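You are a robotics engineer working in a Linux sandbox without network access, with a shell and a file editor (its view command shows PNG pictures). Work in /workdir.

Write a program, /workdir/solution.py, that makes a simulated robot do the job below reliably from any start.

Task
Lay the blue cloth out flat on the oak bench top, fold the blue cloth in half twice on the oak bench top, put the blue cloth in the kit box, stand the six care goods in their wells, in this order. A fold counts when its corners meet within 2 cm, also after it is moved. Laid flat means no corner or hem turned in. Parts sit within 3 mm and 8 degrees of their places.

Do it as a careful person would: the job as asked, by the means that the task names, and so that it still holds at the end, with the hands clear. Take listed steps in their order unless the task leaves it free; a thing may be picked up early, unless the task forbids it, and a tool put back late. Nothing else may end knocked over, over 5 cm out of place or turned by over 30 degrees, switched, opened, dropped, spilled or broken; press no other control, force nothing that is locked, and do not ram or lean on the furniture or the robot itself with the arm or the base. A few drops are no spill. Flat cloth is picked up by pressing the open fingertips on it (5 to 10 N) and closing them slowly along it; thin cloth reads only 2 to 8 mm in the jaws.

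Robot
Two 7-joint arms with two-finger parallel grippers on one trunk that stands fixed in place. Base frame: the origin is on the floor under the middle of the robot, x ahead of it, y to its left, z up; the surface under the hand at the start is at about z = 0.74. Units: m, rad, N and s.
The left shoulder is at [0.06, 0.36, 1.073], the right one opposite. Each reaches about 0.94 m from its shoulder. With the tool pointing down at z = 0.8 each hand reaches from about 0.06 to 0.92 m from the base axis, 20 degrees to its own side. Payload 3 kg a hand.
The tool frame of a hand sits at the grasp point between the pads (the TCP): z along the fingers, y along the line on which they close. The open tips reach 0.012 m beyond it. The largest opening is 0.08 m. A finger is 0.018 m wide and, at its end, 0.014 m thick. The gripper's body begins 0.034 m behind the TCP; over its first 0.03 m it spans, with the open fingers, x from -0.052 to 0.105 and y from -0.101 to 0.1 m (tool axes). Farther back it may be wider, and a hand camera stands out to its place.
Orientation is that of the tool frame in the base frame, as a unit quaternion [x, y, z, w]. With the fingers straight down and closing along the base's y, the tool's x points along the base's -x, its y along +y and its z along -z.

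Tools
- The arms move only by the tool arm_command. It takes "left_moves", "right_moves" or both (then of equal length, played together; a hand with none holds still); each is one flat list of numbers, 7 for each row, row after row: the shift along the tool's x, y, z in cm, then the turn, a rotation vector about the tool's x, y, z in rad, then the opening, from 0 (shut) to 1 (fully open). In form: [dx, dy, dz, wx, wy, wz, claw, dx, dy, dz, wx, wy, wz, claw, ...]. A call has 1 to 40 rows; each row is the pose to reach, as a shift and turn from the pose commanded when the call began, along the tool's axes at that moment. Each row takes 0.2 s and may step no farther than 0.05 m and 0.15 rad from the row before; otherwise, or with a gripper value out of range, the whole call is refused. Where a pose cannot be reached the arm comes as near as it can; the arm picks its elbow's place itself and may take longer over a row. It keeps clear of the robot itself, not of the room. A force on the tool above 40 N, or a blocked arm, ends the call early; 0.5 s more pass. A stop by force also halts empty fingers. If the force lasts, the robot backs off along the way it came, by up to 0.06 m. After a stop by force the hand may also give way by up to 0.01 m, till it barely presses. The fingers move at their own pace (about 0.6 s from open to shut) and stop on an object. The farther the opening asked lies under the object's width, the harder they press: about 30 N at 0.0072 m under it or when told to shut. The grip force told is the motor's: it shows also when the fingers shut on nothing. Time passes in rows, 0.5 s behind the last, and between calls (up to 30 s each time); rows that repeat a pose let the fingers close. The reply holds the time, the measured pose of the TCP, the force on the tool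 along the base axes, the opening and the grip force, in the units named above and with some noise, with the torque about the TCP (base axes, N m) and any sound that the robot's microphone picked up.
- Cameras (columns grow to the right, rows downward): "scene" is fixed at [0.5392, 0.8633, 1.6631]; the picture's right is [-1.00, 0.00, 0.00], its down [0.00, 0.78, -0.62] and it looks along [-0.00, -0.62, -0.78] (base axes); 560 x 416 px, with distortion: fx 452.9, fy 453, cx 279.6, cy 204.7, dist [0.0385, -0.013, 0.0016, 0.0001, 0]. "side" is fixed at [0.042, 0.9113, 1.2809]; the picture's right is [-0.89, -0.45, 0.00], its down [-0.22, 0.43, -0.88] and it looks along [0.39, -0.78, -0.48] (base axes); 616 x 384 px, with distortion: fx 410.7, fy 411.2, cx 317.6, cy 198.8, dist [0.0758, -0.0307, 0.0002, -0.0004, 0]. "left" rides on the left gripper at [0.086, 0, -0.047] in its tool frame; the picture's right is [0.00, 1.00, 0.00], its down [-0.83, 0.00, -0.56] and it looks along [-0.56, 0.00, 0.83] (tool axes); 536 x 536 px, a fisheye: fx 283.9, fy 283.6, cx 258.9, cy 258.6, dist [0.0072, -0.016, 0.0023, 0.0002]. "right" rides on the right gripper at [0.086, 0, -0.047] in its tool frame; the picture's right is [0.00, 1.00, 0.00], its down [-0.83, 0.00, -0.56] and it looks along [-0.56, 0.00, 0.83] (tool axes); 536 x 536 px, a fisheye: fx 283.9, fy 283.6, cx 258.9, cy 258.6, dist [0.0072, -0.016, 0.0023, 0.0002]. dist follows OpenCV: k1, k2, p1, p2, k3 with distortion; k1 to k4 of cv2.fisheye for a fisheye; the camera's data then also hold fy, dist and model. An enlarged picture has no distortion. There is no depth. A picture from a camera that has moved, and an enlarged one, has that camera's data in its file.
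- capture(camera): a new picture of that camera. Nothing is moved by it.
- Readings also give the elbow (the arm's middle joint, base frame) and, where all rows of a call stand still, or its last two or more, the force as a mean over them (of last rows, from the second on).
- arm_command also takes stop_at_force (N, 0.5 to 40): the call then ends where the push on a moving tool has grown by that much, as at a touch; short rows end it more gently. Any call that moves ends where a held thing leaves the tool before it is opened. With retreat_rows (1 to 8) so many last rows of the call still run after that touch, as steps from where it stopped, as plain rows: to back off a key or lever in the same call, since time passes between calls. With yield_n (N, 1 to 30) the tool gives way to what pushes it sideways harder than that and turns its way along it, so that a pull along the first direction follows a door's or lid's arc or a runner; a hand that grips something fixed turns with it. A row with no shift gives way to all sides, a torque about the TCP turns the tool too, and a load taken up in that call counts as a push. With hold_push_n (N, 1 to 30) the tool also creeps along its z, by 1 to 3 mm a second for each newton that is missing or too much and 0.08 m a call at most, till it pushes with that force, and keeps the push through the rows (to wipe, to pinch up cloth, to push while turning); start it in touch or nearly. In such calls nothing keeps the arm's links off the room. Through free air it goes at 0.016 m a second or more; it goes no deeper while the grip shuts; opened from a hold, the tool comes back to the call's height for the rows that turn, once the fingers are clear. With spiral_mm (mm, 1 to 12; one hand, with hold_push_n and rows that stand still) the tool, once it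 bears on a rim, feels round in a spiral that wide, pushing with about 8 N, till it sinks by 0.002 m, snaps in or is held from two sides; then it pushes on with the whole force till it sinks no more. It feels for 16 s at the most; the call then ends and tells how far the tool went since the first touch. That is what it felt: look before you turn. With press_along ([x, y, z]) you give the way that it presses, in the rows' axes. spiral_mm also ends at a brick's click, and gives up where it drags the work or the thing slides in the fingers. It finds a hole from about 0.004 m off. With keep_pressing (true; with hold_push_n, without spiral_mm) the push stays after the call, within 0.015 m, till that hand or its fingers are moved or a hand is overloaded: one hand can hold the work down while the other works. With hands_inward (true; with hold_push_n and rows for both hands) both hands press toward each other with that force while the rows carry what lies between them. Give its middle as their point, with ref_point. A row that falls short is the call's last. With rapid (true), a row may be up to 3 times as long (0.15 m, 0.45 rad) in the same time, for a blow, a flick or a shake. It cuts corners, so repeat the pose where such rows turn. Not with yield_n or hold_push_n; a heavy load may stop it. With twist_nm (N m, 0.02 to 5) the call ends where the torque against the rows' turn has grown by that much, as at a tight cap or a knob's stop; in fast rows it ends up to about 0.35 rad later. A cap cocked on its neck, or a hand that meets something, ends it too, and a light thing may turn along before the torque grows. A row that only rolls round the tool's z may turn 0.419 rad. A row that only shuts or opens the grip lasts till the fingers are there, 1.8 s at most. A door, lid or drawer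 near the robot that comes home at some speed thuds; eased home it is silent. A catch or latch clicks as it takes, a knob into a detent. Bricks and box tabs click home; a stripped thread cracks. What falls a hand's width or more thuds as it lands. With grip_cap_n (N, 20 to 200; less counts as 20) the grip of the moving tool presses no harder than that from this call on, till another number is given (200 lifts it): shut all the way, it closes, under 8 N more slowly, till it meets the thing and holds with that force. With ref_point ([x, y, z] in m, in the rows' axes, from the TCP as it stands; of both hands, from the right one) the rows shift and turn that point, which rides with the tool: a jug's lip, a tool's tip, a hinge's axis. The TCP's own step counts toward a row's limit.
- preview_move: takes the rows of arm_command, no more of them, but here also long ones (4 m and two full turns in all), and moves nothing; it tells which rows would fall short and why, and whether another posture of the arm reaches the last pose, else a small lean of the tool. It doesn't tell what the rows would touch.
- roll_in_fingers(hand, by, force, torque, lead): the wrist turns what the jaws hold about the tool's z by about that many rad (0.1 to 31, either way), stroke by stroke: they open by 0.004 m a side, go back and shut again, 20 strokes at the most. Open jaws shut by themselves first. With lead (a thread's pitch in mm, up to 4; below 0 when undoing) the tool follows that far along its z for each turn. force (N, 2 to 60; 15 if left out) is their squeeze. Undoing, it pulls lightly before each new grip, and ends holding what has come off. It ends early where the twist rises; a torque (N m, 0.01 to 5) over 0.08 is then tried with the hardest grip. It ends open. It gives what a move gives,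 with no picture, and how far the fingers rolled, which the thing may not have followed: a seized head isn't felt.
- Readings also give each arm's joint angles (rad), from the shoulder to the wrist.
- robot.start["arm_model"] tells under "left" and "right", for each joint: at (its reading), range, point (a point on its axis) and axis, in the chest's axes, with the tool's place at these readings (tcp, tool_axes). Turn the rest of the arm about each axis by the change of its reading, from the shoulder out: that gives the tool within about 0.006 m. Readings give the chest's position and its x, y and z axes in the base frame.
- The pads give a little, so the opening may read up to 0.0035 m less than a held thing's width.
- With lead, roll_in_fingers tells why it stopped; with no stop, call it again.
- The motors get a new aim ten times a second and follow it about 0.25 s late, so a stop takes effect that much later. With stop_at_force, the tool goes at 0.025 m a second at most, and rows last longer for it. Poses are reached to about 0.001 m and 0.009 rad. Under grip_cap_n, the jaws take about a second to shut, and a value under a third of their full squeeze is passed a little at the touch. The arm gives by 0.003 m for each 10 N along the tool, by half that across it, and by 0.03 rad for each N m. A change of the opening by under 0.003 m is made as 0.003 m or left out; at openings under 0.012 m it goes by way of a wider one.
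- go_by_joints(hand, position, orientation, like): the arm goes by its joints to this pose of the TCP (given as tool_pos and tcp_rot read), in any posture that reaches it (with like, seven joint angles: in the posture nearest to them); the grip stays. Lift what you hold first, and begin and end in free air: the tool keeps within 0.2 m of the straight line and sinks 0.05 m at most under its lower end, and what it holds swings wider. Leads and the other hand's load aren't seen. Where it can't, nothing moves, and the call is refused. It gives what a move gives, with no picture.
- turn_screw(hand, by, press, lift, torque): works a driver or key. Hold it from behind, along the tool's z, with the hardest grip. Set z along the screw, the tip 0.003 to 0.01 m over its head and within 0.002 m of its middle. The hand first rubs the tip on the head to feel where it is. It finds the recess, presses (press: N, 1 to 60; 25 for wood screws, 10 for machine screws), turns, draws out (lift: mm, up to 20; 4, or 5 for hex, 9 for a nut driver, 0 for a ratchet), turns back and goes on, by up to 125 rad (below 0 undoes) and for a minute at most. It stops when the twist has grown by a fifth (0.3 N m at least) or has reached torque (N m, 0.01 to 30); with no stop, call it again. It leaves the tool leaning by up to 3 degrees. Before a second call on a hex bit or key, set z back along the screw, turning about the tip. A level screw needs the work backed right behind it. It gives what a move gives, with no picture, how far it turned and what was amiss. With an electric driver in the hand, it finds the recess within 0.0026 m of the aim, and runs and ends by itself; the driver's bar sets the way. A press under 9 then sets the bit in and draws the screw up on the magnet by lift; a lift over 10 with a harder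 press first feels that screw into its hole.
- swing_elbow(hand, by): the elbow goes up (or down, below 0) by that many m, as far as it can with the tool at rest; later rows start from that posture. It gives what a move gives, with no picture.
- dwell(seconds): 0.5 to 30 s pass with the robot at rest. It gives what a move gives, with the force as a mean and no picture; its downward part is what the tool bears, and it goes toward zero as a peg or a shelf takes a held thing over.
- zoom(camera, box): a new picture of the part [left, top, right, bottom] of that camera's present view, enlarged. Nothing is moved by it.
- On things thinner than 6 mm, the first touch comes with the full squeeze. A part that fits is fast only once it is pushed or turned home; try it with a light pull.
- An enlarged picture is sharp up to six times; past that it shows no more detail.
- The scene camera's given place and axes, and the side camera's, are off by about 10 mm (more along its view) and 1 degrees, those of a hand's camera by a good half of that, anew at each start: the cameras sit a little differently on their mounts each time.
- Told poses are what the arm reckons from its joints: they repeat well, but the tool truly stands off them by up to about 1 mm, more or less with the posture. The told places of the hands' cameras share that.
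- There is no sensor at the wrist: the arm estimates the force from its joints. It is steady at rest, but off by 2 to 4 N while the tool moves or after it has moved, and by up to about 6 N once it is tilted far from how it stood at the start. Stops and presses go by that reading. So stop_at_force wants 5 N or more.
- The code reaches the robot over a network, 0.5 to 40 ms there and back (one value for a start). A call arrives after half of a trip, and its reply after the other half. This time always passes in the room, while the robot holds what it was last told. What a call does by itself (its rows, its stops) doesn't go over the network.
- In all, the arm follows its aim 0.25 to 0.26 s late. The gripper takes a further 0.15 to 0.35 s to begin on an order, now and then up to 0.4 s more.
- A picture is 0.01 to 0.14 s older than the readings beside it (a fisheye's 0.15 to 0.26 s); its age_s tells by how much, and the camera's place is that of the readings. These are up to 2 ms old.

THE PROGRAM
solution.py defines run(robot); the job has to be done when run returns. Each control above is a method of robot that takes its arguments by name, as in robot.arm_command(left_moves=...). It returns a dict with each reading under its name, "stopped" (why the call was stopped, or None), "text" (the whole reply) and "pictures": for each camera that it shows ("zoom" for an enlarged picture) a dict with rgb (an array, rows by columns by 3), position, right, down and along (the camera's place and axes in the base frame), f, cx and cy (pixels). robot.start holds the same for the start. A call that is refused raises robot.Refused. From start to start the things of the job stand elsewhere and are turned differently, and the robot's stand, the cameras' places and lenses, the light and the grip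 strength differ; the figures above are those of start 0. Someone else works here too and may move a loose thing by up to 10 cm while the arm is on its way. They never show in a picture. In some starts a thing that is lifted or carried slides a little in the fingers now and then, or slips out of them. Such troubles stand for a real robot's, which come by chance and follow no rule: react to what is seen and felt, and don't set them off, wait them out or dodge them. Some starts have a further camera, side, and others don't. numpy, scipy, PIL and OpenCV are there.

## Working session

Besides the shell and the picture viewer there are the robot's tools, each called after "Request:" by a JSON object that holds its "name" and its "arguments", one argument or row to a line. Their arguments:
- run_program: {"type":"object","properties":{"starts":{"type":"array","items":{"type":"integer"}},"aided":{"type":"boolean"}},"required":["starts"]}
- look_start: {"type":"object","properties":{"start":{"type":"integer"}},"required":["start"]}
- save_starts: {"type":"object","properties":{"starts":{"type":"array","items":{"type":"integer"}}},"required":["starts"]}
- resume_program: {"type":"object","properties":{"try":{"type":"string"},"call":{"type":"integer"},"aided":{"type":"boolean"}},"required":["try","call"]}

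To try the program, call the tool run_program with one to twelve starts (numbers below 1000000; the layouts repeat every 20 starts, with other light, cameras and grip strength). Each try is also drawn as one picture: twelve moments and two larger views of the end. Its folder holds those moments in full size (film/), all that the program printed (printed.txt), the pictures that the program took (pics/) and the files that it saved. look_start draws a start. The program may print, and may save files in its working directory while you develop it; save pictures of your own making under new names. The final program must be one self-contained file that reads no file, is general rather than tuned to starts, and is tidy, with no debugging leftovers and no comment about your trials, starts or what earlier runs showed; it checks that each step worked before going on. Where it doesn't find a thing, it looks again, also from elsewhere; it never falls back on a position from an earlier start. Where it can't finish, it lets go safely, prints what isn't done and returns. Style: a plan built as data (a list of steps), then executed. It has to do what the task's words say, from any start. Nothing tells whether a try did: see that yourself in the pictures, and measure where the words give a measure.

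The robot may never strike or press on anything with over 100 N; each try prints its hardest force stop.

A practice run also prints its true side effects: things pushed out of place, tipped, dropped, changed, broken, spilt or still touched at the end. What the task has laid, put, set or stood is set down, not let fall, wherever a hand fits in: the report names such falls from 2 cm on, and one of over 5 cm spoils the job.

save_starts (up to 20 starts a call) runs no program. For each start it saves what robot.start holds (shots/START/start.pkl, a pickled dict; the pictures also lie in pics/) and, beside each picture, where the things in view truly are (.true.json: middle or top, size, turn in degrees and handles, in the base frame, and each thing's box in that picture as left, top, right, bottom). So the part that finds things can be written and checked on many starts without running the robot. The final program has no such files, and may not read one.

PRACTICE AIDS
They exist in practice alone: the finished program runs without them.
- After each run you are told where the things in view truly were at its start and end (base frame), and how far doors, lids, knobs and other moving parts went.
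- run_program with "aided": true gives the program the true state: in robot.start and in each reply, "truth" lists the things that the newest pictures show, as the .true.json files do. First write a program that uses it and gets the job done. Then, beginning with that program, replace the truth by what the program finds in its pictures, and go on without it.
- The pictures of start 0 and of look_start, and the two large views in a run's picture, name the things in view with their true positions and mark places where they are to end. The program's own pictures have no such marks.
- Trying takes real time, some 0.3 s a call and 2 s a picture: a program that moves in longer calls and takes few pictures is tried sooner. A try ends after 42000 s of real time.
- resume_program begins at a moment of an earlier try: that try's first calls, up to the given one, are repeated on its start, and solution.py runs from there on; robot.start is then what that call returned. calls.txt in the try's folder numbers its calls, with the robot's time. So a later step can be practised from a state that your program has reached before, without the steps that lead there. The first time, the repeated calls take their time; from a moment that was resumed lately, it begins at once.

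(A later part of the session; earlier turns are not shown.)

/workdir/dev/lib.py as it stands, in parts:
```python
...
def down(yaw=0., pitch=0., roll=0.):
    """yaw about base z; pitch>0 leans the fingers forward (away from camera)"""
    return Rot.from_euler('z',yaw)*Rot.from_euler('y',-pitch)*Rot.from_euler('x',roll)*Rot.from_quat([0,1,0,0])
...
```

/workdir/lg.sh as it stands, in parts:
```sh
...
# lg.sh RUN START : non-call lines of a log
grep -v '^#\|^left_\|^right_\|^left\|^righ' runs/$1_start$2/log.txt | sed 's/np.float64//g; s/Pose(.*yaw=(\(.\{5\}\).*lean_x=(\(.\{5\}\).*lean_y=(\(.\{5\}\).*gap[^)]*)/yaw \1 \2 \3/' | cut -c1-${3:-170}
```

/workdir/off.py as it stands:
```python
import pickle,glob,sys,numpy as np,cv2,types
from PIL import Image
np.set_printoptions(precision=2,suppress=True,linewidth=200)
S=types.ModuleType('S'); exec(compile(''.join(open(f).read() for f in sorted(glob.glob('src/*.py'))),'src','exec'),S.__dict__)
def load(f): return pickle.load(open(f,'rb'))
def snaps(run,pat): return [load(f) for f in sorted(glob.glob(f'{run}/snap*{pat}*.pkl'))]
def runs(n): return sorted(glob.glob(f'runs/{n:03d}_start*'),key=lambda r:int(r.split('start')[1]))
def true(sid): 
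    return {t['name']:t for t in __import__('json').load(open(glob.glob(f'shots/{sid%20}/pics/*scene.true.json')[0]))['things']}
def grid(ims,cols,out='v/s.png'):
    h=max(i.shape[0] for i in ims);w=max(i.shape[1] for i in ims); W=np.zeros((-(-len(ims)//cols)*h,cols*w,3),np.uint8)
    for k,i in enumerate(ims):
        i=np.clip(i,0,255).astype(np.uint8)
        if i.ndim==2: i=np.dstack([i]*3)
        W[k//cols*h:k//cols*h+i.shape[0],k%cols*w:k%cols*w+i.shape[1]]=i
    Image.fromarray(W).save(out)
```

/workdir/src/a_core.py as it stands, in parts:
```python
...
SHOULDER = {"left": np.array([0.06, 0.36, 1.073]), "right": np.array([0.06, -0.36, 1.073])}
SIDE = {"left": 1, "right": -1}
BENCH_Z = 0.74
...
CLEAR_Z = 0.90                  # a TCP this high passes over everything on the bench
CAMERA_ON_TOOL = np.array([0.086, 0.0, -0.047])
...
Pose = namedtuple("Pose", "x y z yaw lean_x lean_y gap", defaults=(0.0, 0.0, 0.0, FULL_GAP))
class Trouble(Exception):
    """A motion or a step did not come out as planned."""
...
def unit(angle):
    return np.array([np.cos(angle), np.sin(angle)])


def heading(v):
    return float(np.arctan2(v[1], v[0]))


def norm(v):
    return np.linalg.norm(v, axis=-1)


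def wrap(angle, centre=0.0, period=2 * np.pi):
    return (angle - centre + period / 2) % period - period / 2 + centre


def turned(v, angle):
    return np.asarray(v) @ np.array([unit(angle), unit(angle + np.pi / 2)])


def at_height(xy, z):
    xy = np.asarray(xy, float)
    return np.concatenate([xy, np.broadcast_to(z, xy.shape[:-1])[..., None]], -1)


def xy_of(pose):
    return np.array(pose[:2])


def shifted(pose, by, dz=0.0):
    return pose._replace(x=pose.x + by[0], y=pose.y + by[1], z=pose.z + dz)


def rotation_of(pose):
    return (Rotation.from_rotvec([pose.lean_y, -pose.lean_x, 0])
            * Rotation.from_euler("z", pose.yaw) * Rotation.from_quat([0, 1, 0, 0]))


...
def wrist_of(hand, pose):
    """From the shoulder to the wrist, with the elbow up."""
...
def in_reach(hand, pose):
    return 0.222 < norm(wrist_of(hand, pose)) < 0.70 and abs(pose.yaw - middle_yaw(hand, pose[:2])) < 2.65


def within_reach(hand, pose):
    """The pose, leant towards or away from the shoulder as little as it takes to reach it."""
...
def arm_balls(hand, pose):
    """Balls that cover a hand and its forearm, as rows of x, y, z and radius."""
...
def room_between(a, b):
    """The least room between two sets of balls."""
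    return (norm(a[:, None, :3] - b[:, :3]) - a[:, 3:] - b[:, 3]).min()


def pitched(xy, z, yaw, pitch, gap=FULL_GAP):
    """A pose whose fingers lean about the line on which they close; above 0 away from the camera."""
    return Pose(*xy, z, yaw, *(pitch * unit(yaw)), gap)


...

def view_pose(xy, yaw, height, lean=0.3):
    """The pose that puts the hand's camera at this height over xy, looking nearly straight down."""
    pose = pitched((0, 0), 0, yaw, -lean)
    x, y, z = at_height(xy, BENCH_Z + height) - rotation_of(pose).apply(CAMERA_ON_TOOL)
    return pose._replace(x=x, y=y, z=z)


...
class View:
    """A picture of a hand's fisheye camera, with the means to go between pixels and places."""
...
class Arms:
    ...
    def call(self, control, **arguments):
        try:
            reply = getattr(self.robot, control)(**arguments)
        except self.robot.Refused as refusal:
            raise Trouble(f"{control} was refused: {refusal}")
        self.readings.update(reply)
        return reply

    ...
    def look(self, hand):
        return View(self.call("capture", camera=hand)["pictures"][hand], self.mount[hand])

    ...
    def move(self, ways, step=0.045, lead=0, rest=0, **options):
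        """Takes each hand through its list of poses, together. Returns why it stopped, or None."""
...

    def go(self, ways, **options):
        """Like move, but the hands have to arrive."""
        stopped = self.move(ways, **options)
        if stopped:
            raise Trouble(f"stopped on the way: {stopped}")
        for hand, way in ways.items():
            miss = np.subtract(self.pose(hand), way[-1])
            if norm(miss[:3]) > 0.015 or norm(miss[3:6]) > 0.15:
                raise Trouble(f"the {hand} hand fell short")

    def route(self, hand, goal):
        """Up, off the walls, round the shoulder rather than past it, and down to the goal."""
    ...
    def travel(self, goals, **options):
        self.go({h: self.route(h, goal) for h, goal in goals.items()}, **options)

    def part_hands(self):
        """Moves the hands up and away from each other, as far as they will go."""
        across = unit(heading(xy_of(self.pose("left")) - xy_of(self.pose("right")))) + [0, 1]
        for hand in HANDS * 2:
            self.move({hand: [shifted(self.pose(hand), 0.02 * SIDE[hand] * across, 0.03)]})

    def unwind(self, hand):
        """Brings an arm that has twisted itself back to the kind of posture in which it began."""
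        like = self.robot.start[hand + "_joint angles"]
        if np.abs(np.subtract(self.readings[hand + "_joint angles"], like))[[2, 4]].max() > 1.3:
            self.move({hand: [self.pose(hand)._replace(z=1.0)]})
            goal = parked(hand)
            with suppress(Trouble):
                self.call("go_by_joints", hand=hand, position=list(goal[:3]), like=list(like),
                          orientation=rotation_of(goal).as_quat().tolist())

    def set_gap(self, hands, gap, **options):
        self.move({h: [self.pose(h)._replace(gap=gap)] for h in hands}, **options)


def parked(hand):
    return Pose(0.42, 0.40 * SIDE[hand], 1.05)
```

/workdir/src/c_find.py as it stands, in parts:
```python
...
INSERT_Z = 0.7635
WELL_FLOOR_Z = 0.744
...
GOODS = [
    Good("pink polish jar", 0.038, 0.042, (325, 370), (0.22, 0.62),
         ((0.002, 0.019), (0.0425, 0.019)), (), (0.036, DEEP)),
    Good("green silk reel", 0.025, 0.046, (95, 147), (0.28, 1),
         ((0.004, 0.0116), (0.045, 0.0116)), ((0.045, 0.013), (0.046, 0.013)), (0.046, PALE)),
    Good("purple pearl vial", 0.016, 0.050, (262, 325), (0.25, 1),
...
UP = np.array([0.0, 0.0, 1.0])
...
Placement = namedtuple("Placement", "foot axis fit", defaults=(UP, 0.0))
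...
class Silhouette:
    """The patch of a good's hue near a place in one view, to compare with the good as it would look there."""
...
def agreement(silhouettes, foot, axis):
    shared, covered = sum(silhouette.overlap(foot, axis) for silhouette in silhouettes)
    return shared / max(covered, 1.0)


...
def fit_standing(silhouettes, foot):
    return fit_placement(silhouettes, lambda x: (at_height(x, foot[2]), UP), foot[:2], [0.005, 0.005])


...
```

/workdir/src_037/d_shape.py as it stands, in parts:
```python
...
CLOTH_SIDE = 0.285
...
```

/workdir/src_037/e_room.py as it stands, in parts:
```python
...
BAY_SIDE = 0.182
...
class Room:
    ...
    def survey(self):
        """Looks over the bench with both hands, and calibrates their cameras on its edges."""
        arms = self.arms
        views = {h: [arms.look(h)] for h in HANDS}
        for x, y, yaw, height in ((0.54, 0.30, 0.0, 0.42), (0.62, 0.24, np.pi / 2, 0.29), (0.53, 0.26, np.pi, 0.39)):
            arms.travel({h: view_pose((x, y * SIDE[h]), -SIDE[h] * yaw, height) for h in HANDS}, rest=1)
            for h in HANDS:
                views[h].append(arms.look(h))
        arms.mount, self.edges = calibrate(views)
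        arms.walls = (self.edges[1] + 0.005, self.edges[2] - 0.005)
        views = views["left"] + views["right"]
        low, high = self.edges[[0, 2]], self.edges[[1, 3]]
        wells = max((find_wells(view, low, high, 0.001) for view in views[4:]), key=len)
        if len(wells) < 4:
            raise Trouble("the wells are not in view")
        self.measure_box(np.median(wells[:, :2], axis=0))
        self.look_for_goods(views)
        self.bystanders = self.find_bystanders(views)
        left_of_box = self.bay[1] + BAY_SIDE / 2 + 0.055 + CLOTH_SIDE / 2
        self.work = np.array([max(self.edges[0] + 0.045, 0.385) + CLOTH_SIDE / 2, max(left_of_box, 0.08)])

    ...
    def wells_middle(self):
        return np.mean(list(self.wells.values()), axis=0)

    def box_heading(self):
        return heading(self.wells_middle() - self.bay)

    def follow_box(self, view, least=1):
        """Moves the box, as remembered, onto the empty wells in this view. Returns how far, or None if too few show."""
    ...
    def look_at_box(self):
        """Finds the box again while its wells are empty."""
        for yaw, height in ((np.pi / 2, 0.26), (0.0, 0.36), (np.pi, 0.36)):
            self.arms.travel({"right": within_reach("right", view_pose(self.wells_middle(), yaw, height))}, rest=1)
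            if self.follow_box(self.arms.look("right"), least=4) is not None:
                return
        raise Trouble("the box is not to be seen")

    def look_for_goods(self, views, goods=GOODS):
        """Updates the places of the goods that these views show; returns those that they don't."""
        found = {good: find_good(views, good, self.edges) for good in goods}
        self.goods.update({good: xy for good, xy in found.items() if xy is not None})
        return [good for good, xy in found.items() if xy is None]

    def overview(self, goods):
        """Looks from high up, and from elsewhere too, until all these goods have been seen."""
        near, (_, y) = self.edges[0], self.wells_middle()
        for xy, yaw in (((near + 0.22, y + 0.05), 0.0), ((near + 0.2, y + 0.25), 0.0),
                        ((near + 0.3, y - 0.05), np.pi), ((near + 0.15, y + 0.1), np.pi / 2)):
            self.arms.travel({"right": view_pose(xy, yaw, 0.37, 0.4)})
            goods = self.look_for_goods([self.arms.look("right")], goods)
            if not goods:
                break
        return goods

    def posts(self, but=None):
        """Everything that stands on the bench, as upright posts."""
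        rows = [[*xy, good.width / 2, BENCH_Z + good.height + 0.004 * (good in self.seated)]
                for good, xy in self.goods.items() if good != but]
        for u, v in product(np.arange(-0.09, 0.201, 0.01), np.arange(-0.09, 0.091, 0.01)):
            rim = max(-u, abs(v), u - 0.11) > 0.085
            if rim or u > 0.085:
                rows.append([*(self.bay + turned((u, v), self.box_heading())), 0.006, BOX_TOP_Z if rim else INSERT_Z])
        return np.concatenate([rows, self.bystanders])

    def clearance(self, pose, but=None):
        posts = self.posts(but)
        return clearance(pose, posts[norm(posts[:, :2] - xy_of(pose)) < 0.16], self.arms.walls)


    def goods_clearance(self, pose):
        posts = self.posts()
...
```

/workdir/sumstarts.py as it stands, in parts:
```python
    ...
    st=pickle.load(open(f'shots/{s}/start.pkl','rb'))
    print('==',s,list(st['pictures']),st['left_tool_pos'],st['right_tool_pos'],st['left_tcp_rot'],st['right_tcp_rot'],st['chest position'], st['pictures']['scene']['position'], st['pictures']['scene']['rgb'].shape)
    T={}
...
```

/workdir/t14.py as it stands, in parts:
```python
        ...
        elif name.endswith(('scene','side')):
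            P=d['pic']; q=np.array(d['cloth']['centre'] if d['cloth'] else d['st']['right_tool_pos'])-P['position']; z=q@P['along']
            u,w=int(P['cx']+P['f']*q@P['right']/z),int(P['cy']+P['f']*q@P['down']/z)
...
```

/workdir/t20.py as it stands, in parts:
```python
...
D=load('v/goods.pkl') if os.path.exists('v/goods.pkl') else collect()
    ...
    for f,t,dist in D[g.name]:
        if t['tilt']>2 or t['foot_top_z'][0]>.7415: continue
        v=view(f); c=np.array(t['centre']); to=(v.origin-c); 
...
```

View /workdir/v/s.png

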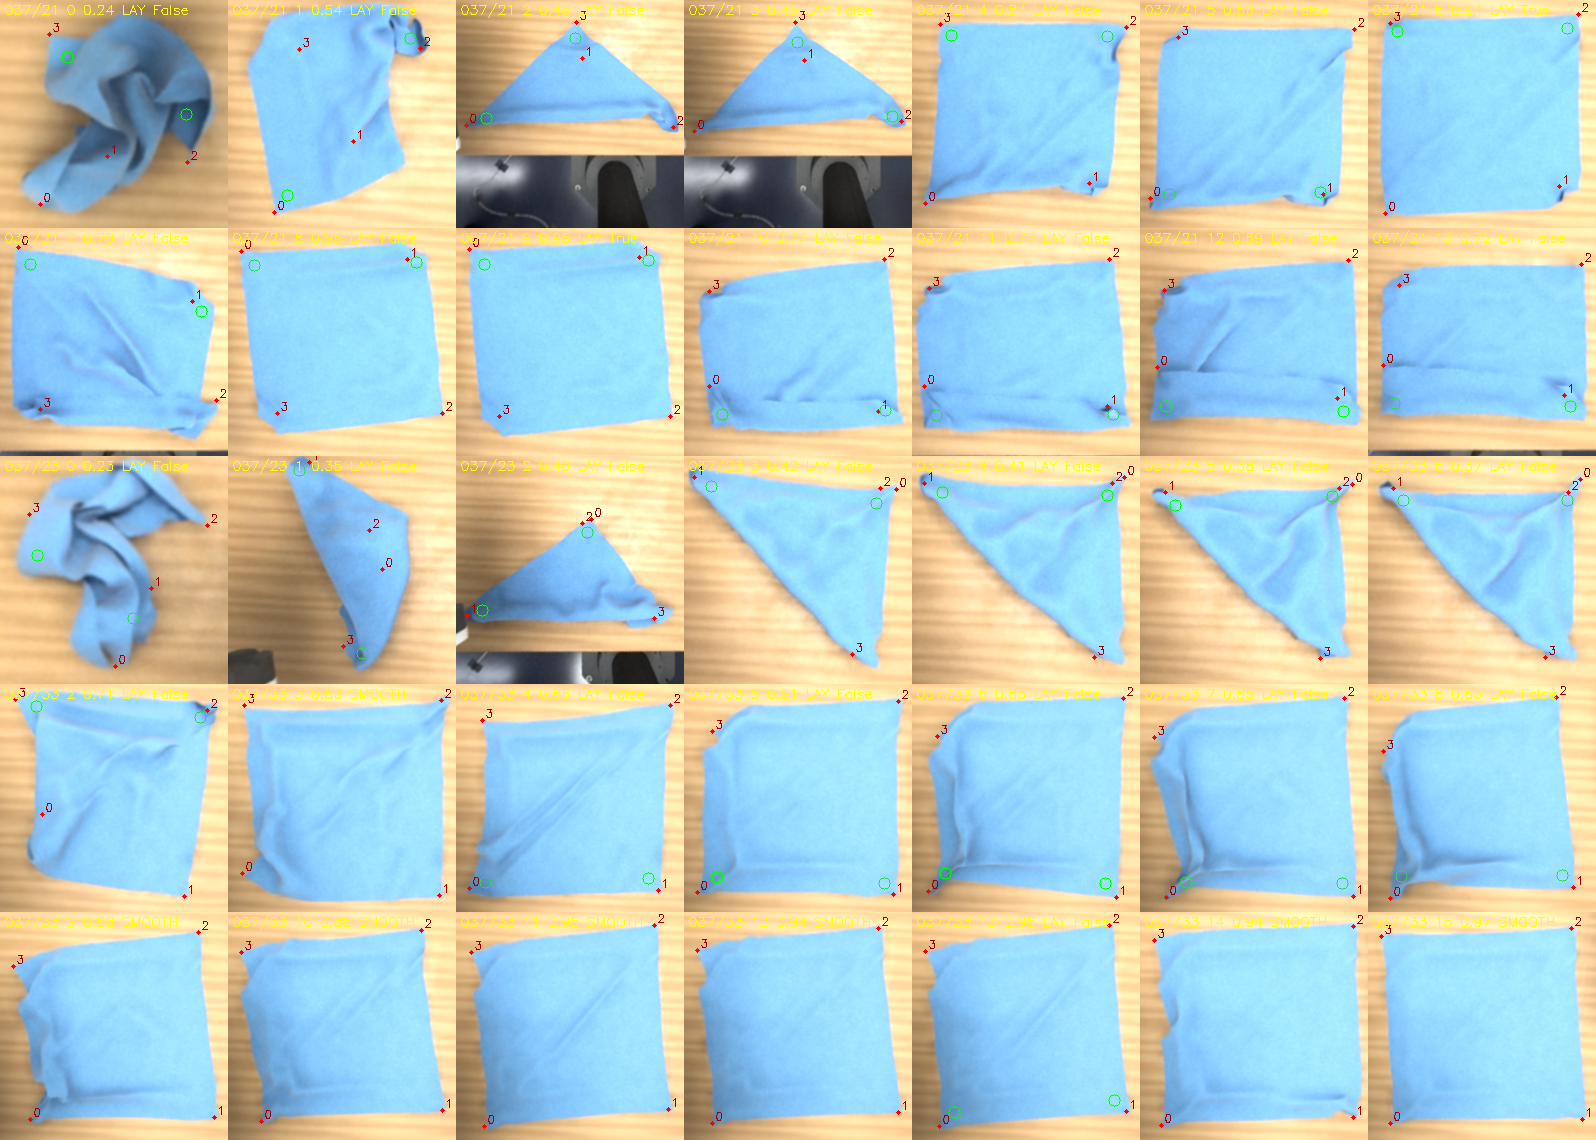

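```bash
cd /workdir && cat > t24.py <<'E'
from off import *
for C in ([.55,.1],[.62,.12],[.55,.2]):
  print(C)
  for phi in (0,10,20,30,45,60,90):
    u=S.unit(np.radians(phi)); out=[]
    for sp in (.106,.118):
      for pl,pr in ((0,0),(.15,.15),(.3,.15),(.15,.3),(.3,.3),(.4,.4)):
        L=S.pitched(C+u*sp/2,.754,S.wrap(np.radians(phi)+np.pi,-1.3),pl); R=S.pitched(C-u*sp/2,.754,np.radians(phi),pr)
        out.append(int(1000*S.room_between(S.arm_balls('left',L),S.arm_balls('right',R))))
    print('  ',phi,out,S.in_reach('left',L),S.in_reach('right',R))
E
python3 t24.py; grep -h -A12 '^FOLD ' runs/01[45]_start*/log.txt | grep -v '^#' | cut -c1-250 | head -24; ls runs | sed 's/_.*//' | uniq -c | tr '\n' ' '
```

```text
[0.55, 0.1]
   0 [-83, -50, -29, -19, -4, 29, -76, -42, -24, -14, 2, 34] True True
   10 [-69, -31, -8, -2, 18, 43, -62, -23, -1, 6, 24, 55] True True
   20 [-55, -11, 9, 16, 31, 43, -48, -3, 18, 25, 43, 55] True True
   30 [-41, 3, 22, 22, 31, 43, -34, 13, 34, 34, 43, 55] True True
   45 [-20, 13, 22, 22, 31, 43, -13, 25, 34, 34, 43, 55] True True
   60 [-4, 13, 22, 22, 31, 43, 6, 25, 34, 34, 43, 55] True True
   90 [-4, 13, 22, 22, 31, 43, 8, 25, 34, 34, 43, 55] True True
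[0.62, 0.12]
   0 [-89, -61, -46, -36, -22, 2, -81, -52, -42, -31, -16, 6] True True
   10 [-75, -41, -21, -12, 1, 31, -68, -33, -16, -7, 7, 36] True True
   20 [-61, -20, 0, 6, 27, 43, -54, -13, 9, 15, 33, 55] True True
   30 [-47, -1, 20, 22, 31, 43, -40, 7, 29, 33, 43, 55] True True
   45 [-26, 13, 22, 22, 31, 43, -19, 25, 34, 34, 43, 55] True True
   60 [-6, 13, 22, 22, 31, 43, 1, 25, 34, 34, 43, 55] True True
   90 [-4, 13, 22, 22, 31, 43, 8, 25, 34, 34, 43, 55] True True
[0.55, 0.2]
   0 [-97, -64, -42, -32, -15, 19, -93, -55, -37, -26, -8, 24] True True
   10 [-83, -48, -24, -17, 1, 35, -76, -40, -19, -9, 8, 43] True True
   20 [-69, -30, -7, -1, 21, 43, -62, -22, 1, 8, 28, 55] True True
   30 [-55, -11, 9, 17, 31, 43, -48, -3, 18, 26, 43, 55] True True
   45 [-34, 10, 22, 22, 31, 43, -27, 19, 34, 34, 43, 55] True True
   60 [-14, 13, 22, 22, 31, 43, -6, 25, 34, 34, 43, 55] True True
   90 [-4, 13, 22, 22, 31, 43, 8, 25, 34, 34, 43, 55] True True
FOLD [array([ 0.541 ,  0.2014,  0.758 , -1.4125,  0.    , -0.    ,  0.044 ]), array([ 0.5784, -0.0326,  0.758 ,  1.7291, -0.    ,  0.    ,  0.044 ])] 0.36529146001466817
pinched {'left': 0.0022, 'right': 0.0018}
hang [[14, -139, -143], [2, 143, -140], [-13, 135, -140], [-3, -142, -141]]
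CALL 12
--
FOLD [array([ 0.563 ,  0.0953,  0.758 , -2.6201, -0.2601, -0.1494,  0.044 ]), array([0.4711, 0.0425, 0.758 , 0.5215, 0.2601, 0.1494, 0.044 ])] 0.002132604200375088
pinched {'left': 0.0108, 'right': 0.0018}
hang [[-8, -2, -164], [65, -57, -164], [5, 76, -128], [-14, 61, -144]]
CALL 24
--
FOLD [array([ 0.56  ,  0.0968,  0.758 , -2.6073, -0.2582, -0.1528,  0.072 ]), array([0.4687, 0.0428, 0.758 , 0.5343, 0.2582, 0.1528, 0.072 ])] -0.010730868500099078
pinched {'left': 0.0032, 'right': 0.0029}
hang [[-4, 70, -130], [-8, 52, -140], [8, 65, -127], [-18, 75, -123]]
CALL 12
      1 002       4 003       9 004       8 005      12 006       8 007      12 008       1 009       1 010      12 011       1 012       1 013       1 014       1 015       1 016       1 017       1 018       1 019       1 020       1 021       1 022       1 023       1 024       1 025       1 026       1 027       1 028       1 029       1 030       1 031       1 032       1 033       1 034       1 035       1 036      12 037 
```

```bash
cd /workdir && for s in 25 27 37 22; do echo == $s; awk '/^STEP fold the cloth in half call/{p=1} /^STEP stand/{p=0} p' runs/037_start$s/log.txt | grep -A2 'hold_push' | grep '^#' | sed 's/real=[0-9]* //; s/ g=[0-9.]*//g' | awk '{print}' | python3 -c "
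import sys,re
for l in sys.stdin:
    print(l[:l.find('clk')][:40], [(m[0],m[1].split(',')[2],m[2].split(',')[2],m[3]) for m in re.findall(r'([LR])=\[(.*?)\] F=\[(.*?)\] o=([0-9.]*)',l)])
" | head -11; done 2>&1 | cut -c1-130 | head -40; grep -h '^SHAPE' runs/037_start{20,25,36}/log.txt | grep 'open 0.9[89]\|open 1' | sed 's/.*| //' | cut -c1-30
```

```text
== 25
#86  n=6 {'hold_push_n': 9}  [('L', ' 0.7534', ' 16.2', '0.0799'), ('R', ' 0.7536', ' 9.3', '0.0796')]
#87  n=11 {'hold_push_n': 9}  [('L', ' 0.7535', ' 8.6', '0.0275'), ('R', ' 0.7535', ' 9.1', '0.0275')]
#88  n=4   [('L', ' 0.7662', ' -1.5', '0.0275'), ('R', ' 0.7656', ' 0.6', '0.0275')]
#89  n=1   [('L', ' 0.7661', ' -1.7', '0.002'), ('R', ' 0.7656', ' 0.5', '0.002')]
#99  n=6 {'hold_push_n': 9}  [('L', ' 0.7535', ' 8.9', '0.0796')]
#100  n=11 {'hold_push_n': 9}  [('L', ' 0.7539', ' 10.0', '0.0282')]
#101  n=4   [('L', ' 0.7666', ' -1.8', '0.0286')]
#102  n=1   [('L', ' 0.7666', ' -1.8', '0.0027')]
#114  n=18 {'hold_push_n': 6}  [('R', ' 0.7546', ' 5.8', '0.0034')]
#115  n=1   [('R', ' 0.7816', ' 0.4', '0.0031')]
== 27
#188  n=18 {'hold_push_n': 7}  [('L', ' 0.7533', ' 7.6', '0.002'), ('R', ' 0.7535', ' 7.2', '0.002')]
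#189  n=1   [('L', ' 0.7786', ' -2.2', '0.002'), ('R', ' 0.7801', ' 0.6', '0.002')]
#200  n=6 {'hold_push_n': 9}  [('L', ' 0.7536', ' 8.7', '0.0796')]
#201  n=11 {'hold_push_n': 9}  [('L', ' 0.7537', ' 7.8', '0.0265')]
#202  n=4   [('L', ' 0.7646', ' -2.4', '0.0279')]
#203  n=1   [('L', ' 0.7648', ' -2.2', '0.0026')]
#219  n=18 {'hold_push_n': 6}  [('R', ' 0.7549', ' 5.9', '0.0027')]
#220  n=1   [('R', ' 0.7825', ' 1.1', '0.0019')]
== 37
#108  n=6 {'hold_push_n': 9}  [('L', ' 0.7536', ' 8.1', '0.08'), ('R', ' 0.7541', ' 9.0', '0.08')]
#109  n=11 {'hold_push_n': 9}  [('L', ' 0.7537', ' 9.1', '0.0282'), ('R', ' 0.754', ' 11.4', '0.0284')]
#110  n=4   [('L', ' 0.765', ' -2.0', '0.0283'), ('R', ' 0.7639', ' -1.3', '0.0284')]
#111  n=1   [('L', ' 0.7649', ' -1.7', '0.0022'), ('R', ' 0.7639', ' -1.2', '0.0022')]
#121  n=6 {'hold_push_n': 9}  [('L', ' 0.7538', ' 8.9', '0.08')]
#122  n=11 {'hold_push_n': 9}  [('L', ' 0.7539', ' 8.8', '0.0268')]
#123  n=4   [('L', ' 0.765', ' -1.0', '0.0278')]
#124  n=1   [('L', ' 0.7655', ' -0.1', '0.0024')]
#140  n=18 {'hold_push_n': 6}  [('R', ' 0.7551', ' 6.8', '0.0019')]
#141  n=1   [('R', ' 0.7818', ' -1.2', '0.0019')]
== 22
#106  n=6 {'hold_push_n': 9}  [('L', ' 0.7535', ' 7.6', '0.0801'), ('R', ' 0.7537', ' 6.5', '0.0801')]
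#107  n=11 {'hold_push_n': 9}  [('L', ' 0.7535', ' 8.5', '0.0283'), ('R', ' 0.7535', ' 8.5', '0.0283')]
#108  n=4   [('L', ' 0.7658', ' -0.4', '0.0283'), ('R', ' 0.7647', ' 0.0', '0.0283')]
#109  n=1   [('L', ' 0.7658', ' -0.3', '0.0021'), ('R', ' 0.7648', ' 0.3', '0.0018')]
#119  n=6 {'hold_push_n': 9}  [('L', ' 0.7539', ' 10.4', '0.0801')]
#120  n=11 {'hold_push_n': 9}  [('L', ' 0.7538', ' 9.2', '0.0276')]
#121  n=4   [('L', ' 0.767', ' 0.3', '0.0276')]
#122  n=1   [('L', ' 0.7669', ' 0.4', '0.0024')]
open 0.99 top 0.745 [284 286 2
open 0.98 top 0.756 [283 281 2
open 0.98 top 0.748 [282 285 2
```

```bash
cd /workdir && for r in $(ls -d runs/0[123][0-9]_start* | awk -F'[/_]' '$2>=14 && $2<=36'); do echo "${r#runs/}: $(grep -h '^VARIANT' $r/log.txt | cut -c9-90) | $(grep -h '^hang' $r/log.txt | tail -1 | cut -c6-) | $(grep -h '^SHAPE' $r/log.txt | head -2 | sed 's/.*top [0-9.]* //; s/\[\[.*//' | tr '\n' ' ')"; done | cut -c1-240
```

```text
014_start2: gap=.044,force=18 | [[-8, -2, -164], [65, -57, -164], [5, 76, -128], [-14, 61, -144]] | [287 284 283 286 399 408]  [288   8 281   4 282 288]  
015_start2: gap=.072,force=18 | [[-4, 70, -130], [-8, 52, -140], [8, 65, -127], [-18, 75, -123]] | [288   8 281   4 282 288]  [19 24  8  3  8 22]  
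016_start2: one=1,gap=.072,force=18 | [[-17, 56, -135], [-5, 43, -140], [18, 54, -129], [-28, 53, -135]] | [288   8 281   4 282 288]  [16 19 13  1 13 16]  
017_start2: one=1,gap=.072,force=8 | [[2, 33, -145], [-5, 20, -152], [7, 51, -132], [-31, 48, -134]] | [288   8 281   4 282 288]  [21 41 14  7 21 29]  
018_start2: one=1,gap=.072,force=30 |  | [288   8 281   4 282 288]  
019_start2: one=1,gap=.072,force=18,off=.025,d=dict(force=14) | [[0, 65, -111], [12, 53, -119], [37, 52, -101], [-16, 54, -122]] | [288   8 281   4 282 288]  [12 43 51 10 52  7]  
020_start2: one=1,gap=.08,force=18,off=.012,d=dict(deep=.02,gap=.034) | [[-4, 53, -131], [-1, 51, -131], [11, 58, -109], [-11, 57, -130]] | [288   8 281   4 282 288]  [10 31 26  3 26 13]  
021_start2: one=1,gap=.072,force=28,f=dict(stroke=.008) | [[0, 65, -129], [-7, 35, -149], [12, 53, -132], [-21, 60, -132]] | [288   8 281   4 282 288]  [35 32  9  4  8 30]  
022_start2: one=1,gap=.058,force=28 | [[6, 47, -144], [9, 51, -146], [44, 45, -124], [8, 65, -128]] | [288   8 281   4 282 288]  [ 5 36 20 13 34 17]  
023_start2: one=1,gap=.072,force=28,f=dict(roll=.7) | [[-26, 58, -130], [-11, 46, -138], [24, 52, -128], [-38, 56, -129]] | [288   8 281   4 282 288]  [20 15 23  2 24 20]  
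024_start2:  |  | 
025_start2: off=.045,gaps=(.014,.007,0.) |  | 
026_start2: off=.045,gaps=(.014,.005) |  | 
027_start2: off=0,gaps=(.03,.02,.012,0.) |  | 
028_start2: off=0,g0=.08,gaps=(.028,),up=.016 |  | 
029_start2: f=dict() | 0.0029 [[9, 69, -140], [10, 70, -139], [27, 68, -130], [1, 78, -135]] | [288   8 281   4 282 288]  [ 3 16 15  2 16  5]  
030_start2: f=dict(up=.012) | 0.0029 [[3, 71, -136], [4, 72, -134], [25, 69, -126], [-5, 80, -131]] | [288   8 281   4 282 288]  [ 4 17 19  2 17  6]  
031_start2: f=dict(gap=.07,narrow=.024,up=.013) | 0.0025 [[7, 54, -141], [6, 53, -142], [42, 46, -127], [0, 70, -132]] | [288   8 281   4 282 288]  [13 32 23  3 25 17]  
032_start13: base='011_start13',ops=[('iron',.05,.06,4),('iron',.045,.06,8)] |  | [281 276 266 267 395 374]  [282 279 271 268 397 380]  
033_start0: base='011_start0',ops=[('drag',.02,.025,3),('iron',.07,.06,4)] |  | [273 279 259 245 399 344]  [275 278 259 245 398 346]  
034_start13: base='011_start13',ops=[('stamp',.05,.016,6)] |  | [281 276 266 267 395 374]  [281 276 276 275 395 387]  
035_start0: base='011_start0',ops=[('lay',dict(shake=.14))] |  | [273 279 259 245 399 344]  [265 281 261 262 400 355]  
036_start0: base='011_start0',ops=[('lay',dict(flip=1)),('stamp',.06,.016,6)] |  | [273 279 259 245 399 344]  [190 263 176 275 359 289]  
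```

```bash
cd /workdir && python3 - <<'E'
p='src/a_core.py'; s=open(p).read()
def rep(a,b):
    global s
    assert a in s,a
    s=s.replace(a,b)
rep('''def view_pose(xy, yaw, height, lean=0.3):
    """The pose that puts the hand's camera at this height over xy, looking nearly straight down."""
    pose = pitched((0, 0), 0, yaw, -lean)
    x, y, z = at_height(xy, BENCH_Z + height) - rotation_of(pose).apply(CAMERA_ON_TOOL)
    return pose._replace(x=x, y=y, z=z)
''','''def view_pose(hand, xy, yaw, height, lean=0.3):
    """The pose that puts the hand's camera at this height as nearly over xy as it gets, looking nearly straight down."""
    pose = pitched((0, 0), 0, yaw, -lean)
    x, y, z = at_height(xy, BENCH_Z + height) - rotation_of(pose).apply(CAMERA_ON_TOOL)
    pose = pose._replace(x=x, y=y, z=z)
    outward = unit(heading(xy_of(pose) - SHOULDER[hand][:2]))
    nearby = (shifted(pose, by * outward) for by in sorted(np.arange(-0.4, 0.2, 0.01), key=abs))
    return next((near for near in nearby if 0.25 < norm(wrist_of(hand, near)) < 0.67), pose)
''')
rep('''        """Like move, but the hands have to arrive."""
        stopped = self.move(ways, **options)
        if stopped:
            raise Trouble(f"stopped on the way: {stopped}")
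        for hand, way in ways.items():
            miss = np.subtract(self.pose(hand), way[-1])
            if norm(miss[:3]) > 0.015 or norm(miss[3:6]) > 0.15:
''','''        """Like move, but the hands have to arrive."""
        stopped = self.move(ways, **options)
        if stopped:
            raise Trouble(f"stopped on the way: {stopped}")
        for hand, way in ways.items():
            miss = np.subtract(self.pose(hand), way[-1])
            if norm(miss[:3]) > within or norm(miss[3:6]) > 10 * within:
''')
rep('def go(self, ways, **options):','def go(self, ways, within=0.015, **options):')
rep('''        self.go({h: self.route(h, goal) for h, goal in goals.items()}, **options)
''','''        self.go({h: self.route(h, goal) for h, goal in goals.items()}, **options)

    def look_from(self, hand, pose, others=None):
        """A picture from about this pose, high over the bench, while the other hand may go elsewhere."""
        goals = {**(others or {}), hand: pose}
        self.travel(goals, within=0.06, rest=1)
        view = self.look(hand)
        for moved in goals:
            self.unwind(moved)
        return view
''')
a=s.index('    def unwind'); b=s.index('    def set_gap')
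s=s[:a]+'''    def unwind(self, hand):
        """Brings an elbow that has strayed sideways back over the line from the shoulder to the hand, if that is high up."""
        joints, pose = self.readings[hand + "_joint angles"], self.pose(hand)
        outward = heading(xy_of(pose) - SHOULDER[hand][:2])
        if abs(joints[2]) > 0.45 and pose.z > CLEAR_Z + 0.03:
            like = [-SIDE[hand] * outward, joints[1], 0, joints[3], 0, joints[5], SIDE[hand] * (pose.yaw - outward)]
            with suppress(Trouble):
                self.call("go_by_joints", hand=hand, position=[float(v) for v in pose[:3]],
                          orientation=rotation_of(pose).as_quat().tolist(), like=[float(v) for v in like])

'''+s[b:]
rep('return Pose(0.42, 0.40 * SIDE[hand], 1.05)','return Pose(0.56, 0.38 * SIDE[hand], 1.02)')
open(p,'w').write(s)

p='src/e_room.py'; s=open(p).read()
rep("view_pose((x, y * SIDE[h]), -SIDE[h] * yaw, height)","view_pose(h, (x, y * SIDE[h]), -SIDE[h] * yaw, height)")
rep("max(self.edges[0] + 0.045, 0.385) + CLOTH_SIDE / 2","max(self.edges[0] + 0.04 + CLOTH_SIDE / 2, 0.55)")
rep('''            self.arms.travel({"right": within_reach("right", view_pose(self.wells_middle(), yaw, height))}, rest=1)
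            if self.follow_box(self.arms.look("right"), least=4) is not None:
''','''            view = self.arms.look_from("right", view_pose("right", self.wells_middle(), yaw, height))
            if self.follow_box(view, least=4) is not None:
''')
a=s.index('    def overview'); b=s.index('    def posts')
s=s[:a]+'''    def overview(self, good):
        """Looks for the loose goods from high up, and from elsewhere too, until this one has been seen."""
        near, (_, y) = self.edges[0], self.wells_middle()
        for xy, yaw in (((max(near + 0.22, 0.5), y + 0.05), 0.0), ((near + 0.25, y + 0.3), 0.0),
                        ((near + 0.3, y - 0.05), np.pi), ((near + 0.15, y + 0.1), np.pi / 2)):
            view = self.arms.look_from("right", view_pose("right", xy, yaw, 0.37, 0.4), {"left": parked("left")})
            if good not in self.look_for_goods([view], [g for g in GOODS if g not in self.seated]):
                return
        raise Trouble(f"the {good.name} is not to be seen")

    def floors_at(self, xy):
        """The heights on which a good may rest about there."""
        along, across = turned(xy - self.bay, -self.box_heading())
        in_box = abs(across) < 0.11 and -0.11 < along < 0.22
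        return [BENCH_Z] + [INSERT_Z if along > BAY_SIDE / 2 else BENCH_Z + 0.012] * int(in_box)

'''+s[b:]
rep('''self.arms.walls)


    def goods_clearance''','''self.arms.walls)

    def goods_clearance''')
s=s.rstrip('\n')+'\n\n'
open(p,'w').write(s)

p='src/c_find.py'; s=open(p).read()
s+='''

def agreement_in_well(views, good, well):
    """How well the views agree with the good standing in this well."""
    sunk = good._replace(band=((INSERT_Z - WELL_FLOOR_Z, good.band[0][1]), *good.band[1:]))
    foot = at_height(well, WELL_FLOOR_Z)
    best = fit_standing([Silhouette(view, sunk, foot) for view in views], foot)
    return best.fit * (norm(best.foot - foot) < 0.006)


def fit_slide(view, good, foot):
    """Where a held good is whose foot ought to be there, if it can only have slid along its axis."""
    silhouettes = [Silhouette(view, good, foot + good.height / 2 * UP)]
    tried = [foot + slide * UP for slide in np.arange(-0.03, 0.008, 0.001)]
    return max((Placement(f, UP, agreement(silhouettes, f, UP)) for f in tried), key=lambda placement: placement.fit)

'''
open(p,'w').write(s)
E
cat > t25.py <<'E'
from t20 import *
from scipy.spatial.transform import Rotation as Rot
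for g in S.GOODS:
    held=[];well=[];odd=[]
    for f,t,dist in D[g.name]:
        c=np.array(t['centre'])
        if t['foot_top_z'][0]>.8:
            d=load(f); v=S.View(d['pic'],d['mount']); tcp=np.array(d['st']['right_tool_pos']); al=Rot.from_quat(d['st']['right_tcp_rot']).apply([0,0,1]); pit=np.arccos(-al[2])
            foot=tcp-S.UP*(max(.035,g.height-.03)+.007*pit); P=S.fit_slide(v,g,foot); tz=c[2]-g.height/2
            held.append([(P.foot[2]-tz)*1000,P.fit])
            if abs(tz-foot[2])>.004 or t['tilt']>3 or P.fit<.7: odd.append((f[14:24],round((tz-foot[2])*1000),round((P.foot[2]-foot[2])*1000),t['tilt'],np.round((c-tcp)[:2]*1000).tolist(),round(P.fit,2)))
        elif .742<t['foot_top_z'][0]<.746 and t['tilt']<6: well.append(S.agreement_in_well([view(f)],g,c[:2]))
    print(g.name,'held',len(held),np.percentile(held,[0,50,100],axis=0).T.ravel(),'well',np.sort(well)[[0,1,len(well)//2]]); print('    ',str(odd).replace('np.float64','')[:400])
E
python3 t25.py
```

```text
pink polish jar held 11 [-2.46 -0.42  3.08  0.89  0.92  0.97] well [0.96 0.97 0.97]
     [('36/snap029', -18, -18, 0, [-1.0, 1.0], (0.92))]
green silk reel held 11 [-2.92  0.14  2.97  0.83  0.9   0.94] well [0.81 0.82 0.86]
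     []
purple pearl vial held 10 [-1.93 -0.72  3.09  0.65  0.77  0.88] well [0.67 0.72 0.86]
     [('21/snap106', 1, 2, 0, [2.0, 0.0], (0.67)), ('36/snap056', 0, -2, 1, [11.0, -3.0], (0.65))]
yellow wax stick held 15 [-2.66 -0.56  2.57  0.78  0.86  0.93] well [0.11 0.61 0.74]
     []/workdir/t25.py:8: RuntimeWarning: invalid value encountered in arccos
  d=load(f); v=S.View(d['pic'],d['mount']); tcp=np.array(d['st']['right_tool_pos']); al=Rot.from_quat(d['st']['right_tcp_rot']).apply([0,0,1]); pit=np.arccos(-al[2])
Traceback (most recent call last):
  File "/workdir/t25.py", line 9, in <module>
    foot=tcp-S.UP*(max(.035,g.height-.03)+.007*pit); P=S.fit_slide(v,g,foot); tz=c[2]-g.height/2
                                                       ~~~~~~~~~~~^^^^^^^^^^
  File "src", line 622, in fit_slide
  File "src", line 540, in __init__
ValueError: cannot convert float NaN to integer
```

```bash
cd /workdir && sed -i 's/np.arccos(-al\[2\])/np.arccos(min(1,-al[2]))/' t25.py && python3 t25.py | tail -4
```

```text
red dusting brush held 10 [-1.51  1.73  6.19  0.69  0.81  0.9 ] well [0.29 0.52 0.59]
     [('23/snap114', 1, 3, 1, [4.0, 1.0], (0.69))]
teal wash bottle held 11 [-3.01  0.41  3.17  0.79  0.88  0.92] well [0.89 0.89 0.93]
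     []
```

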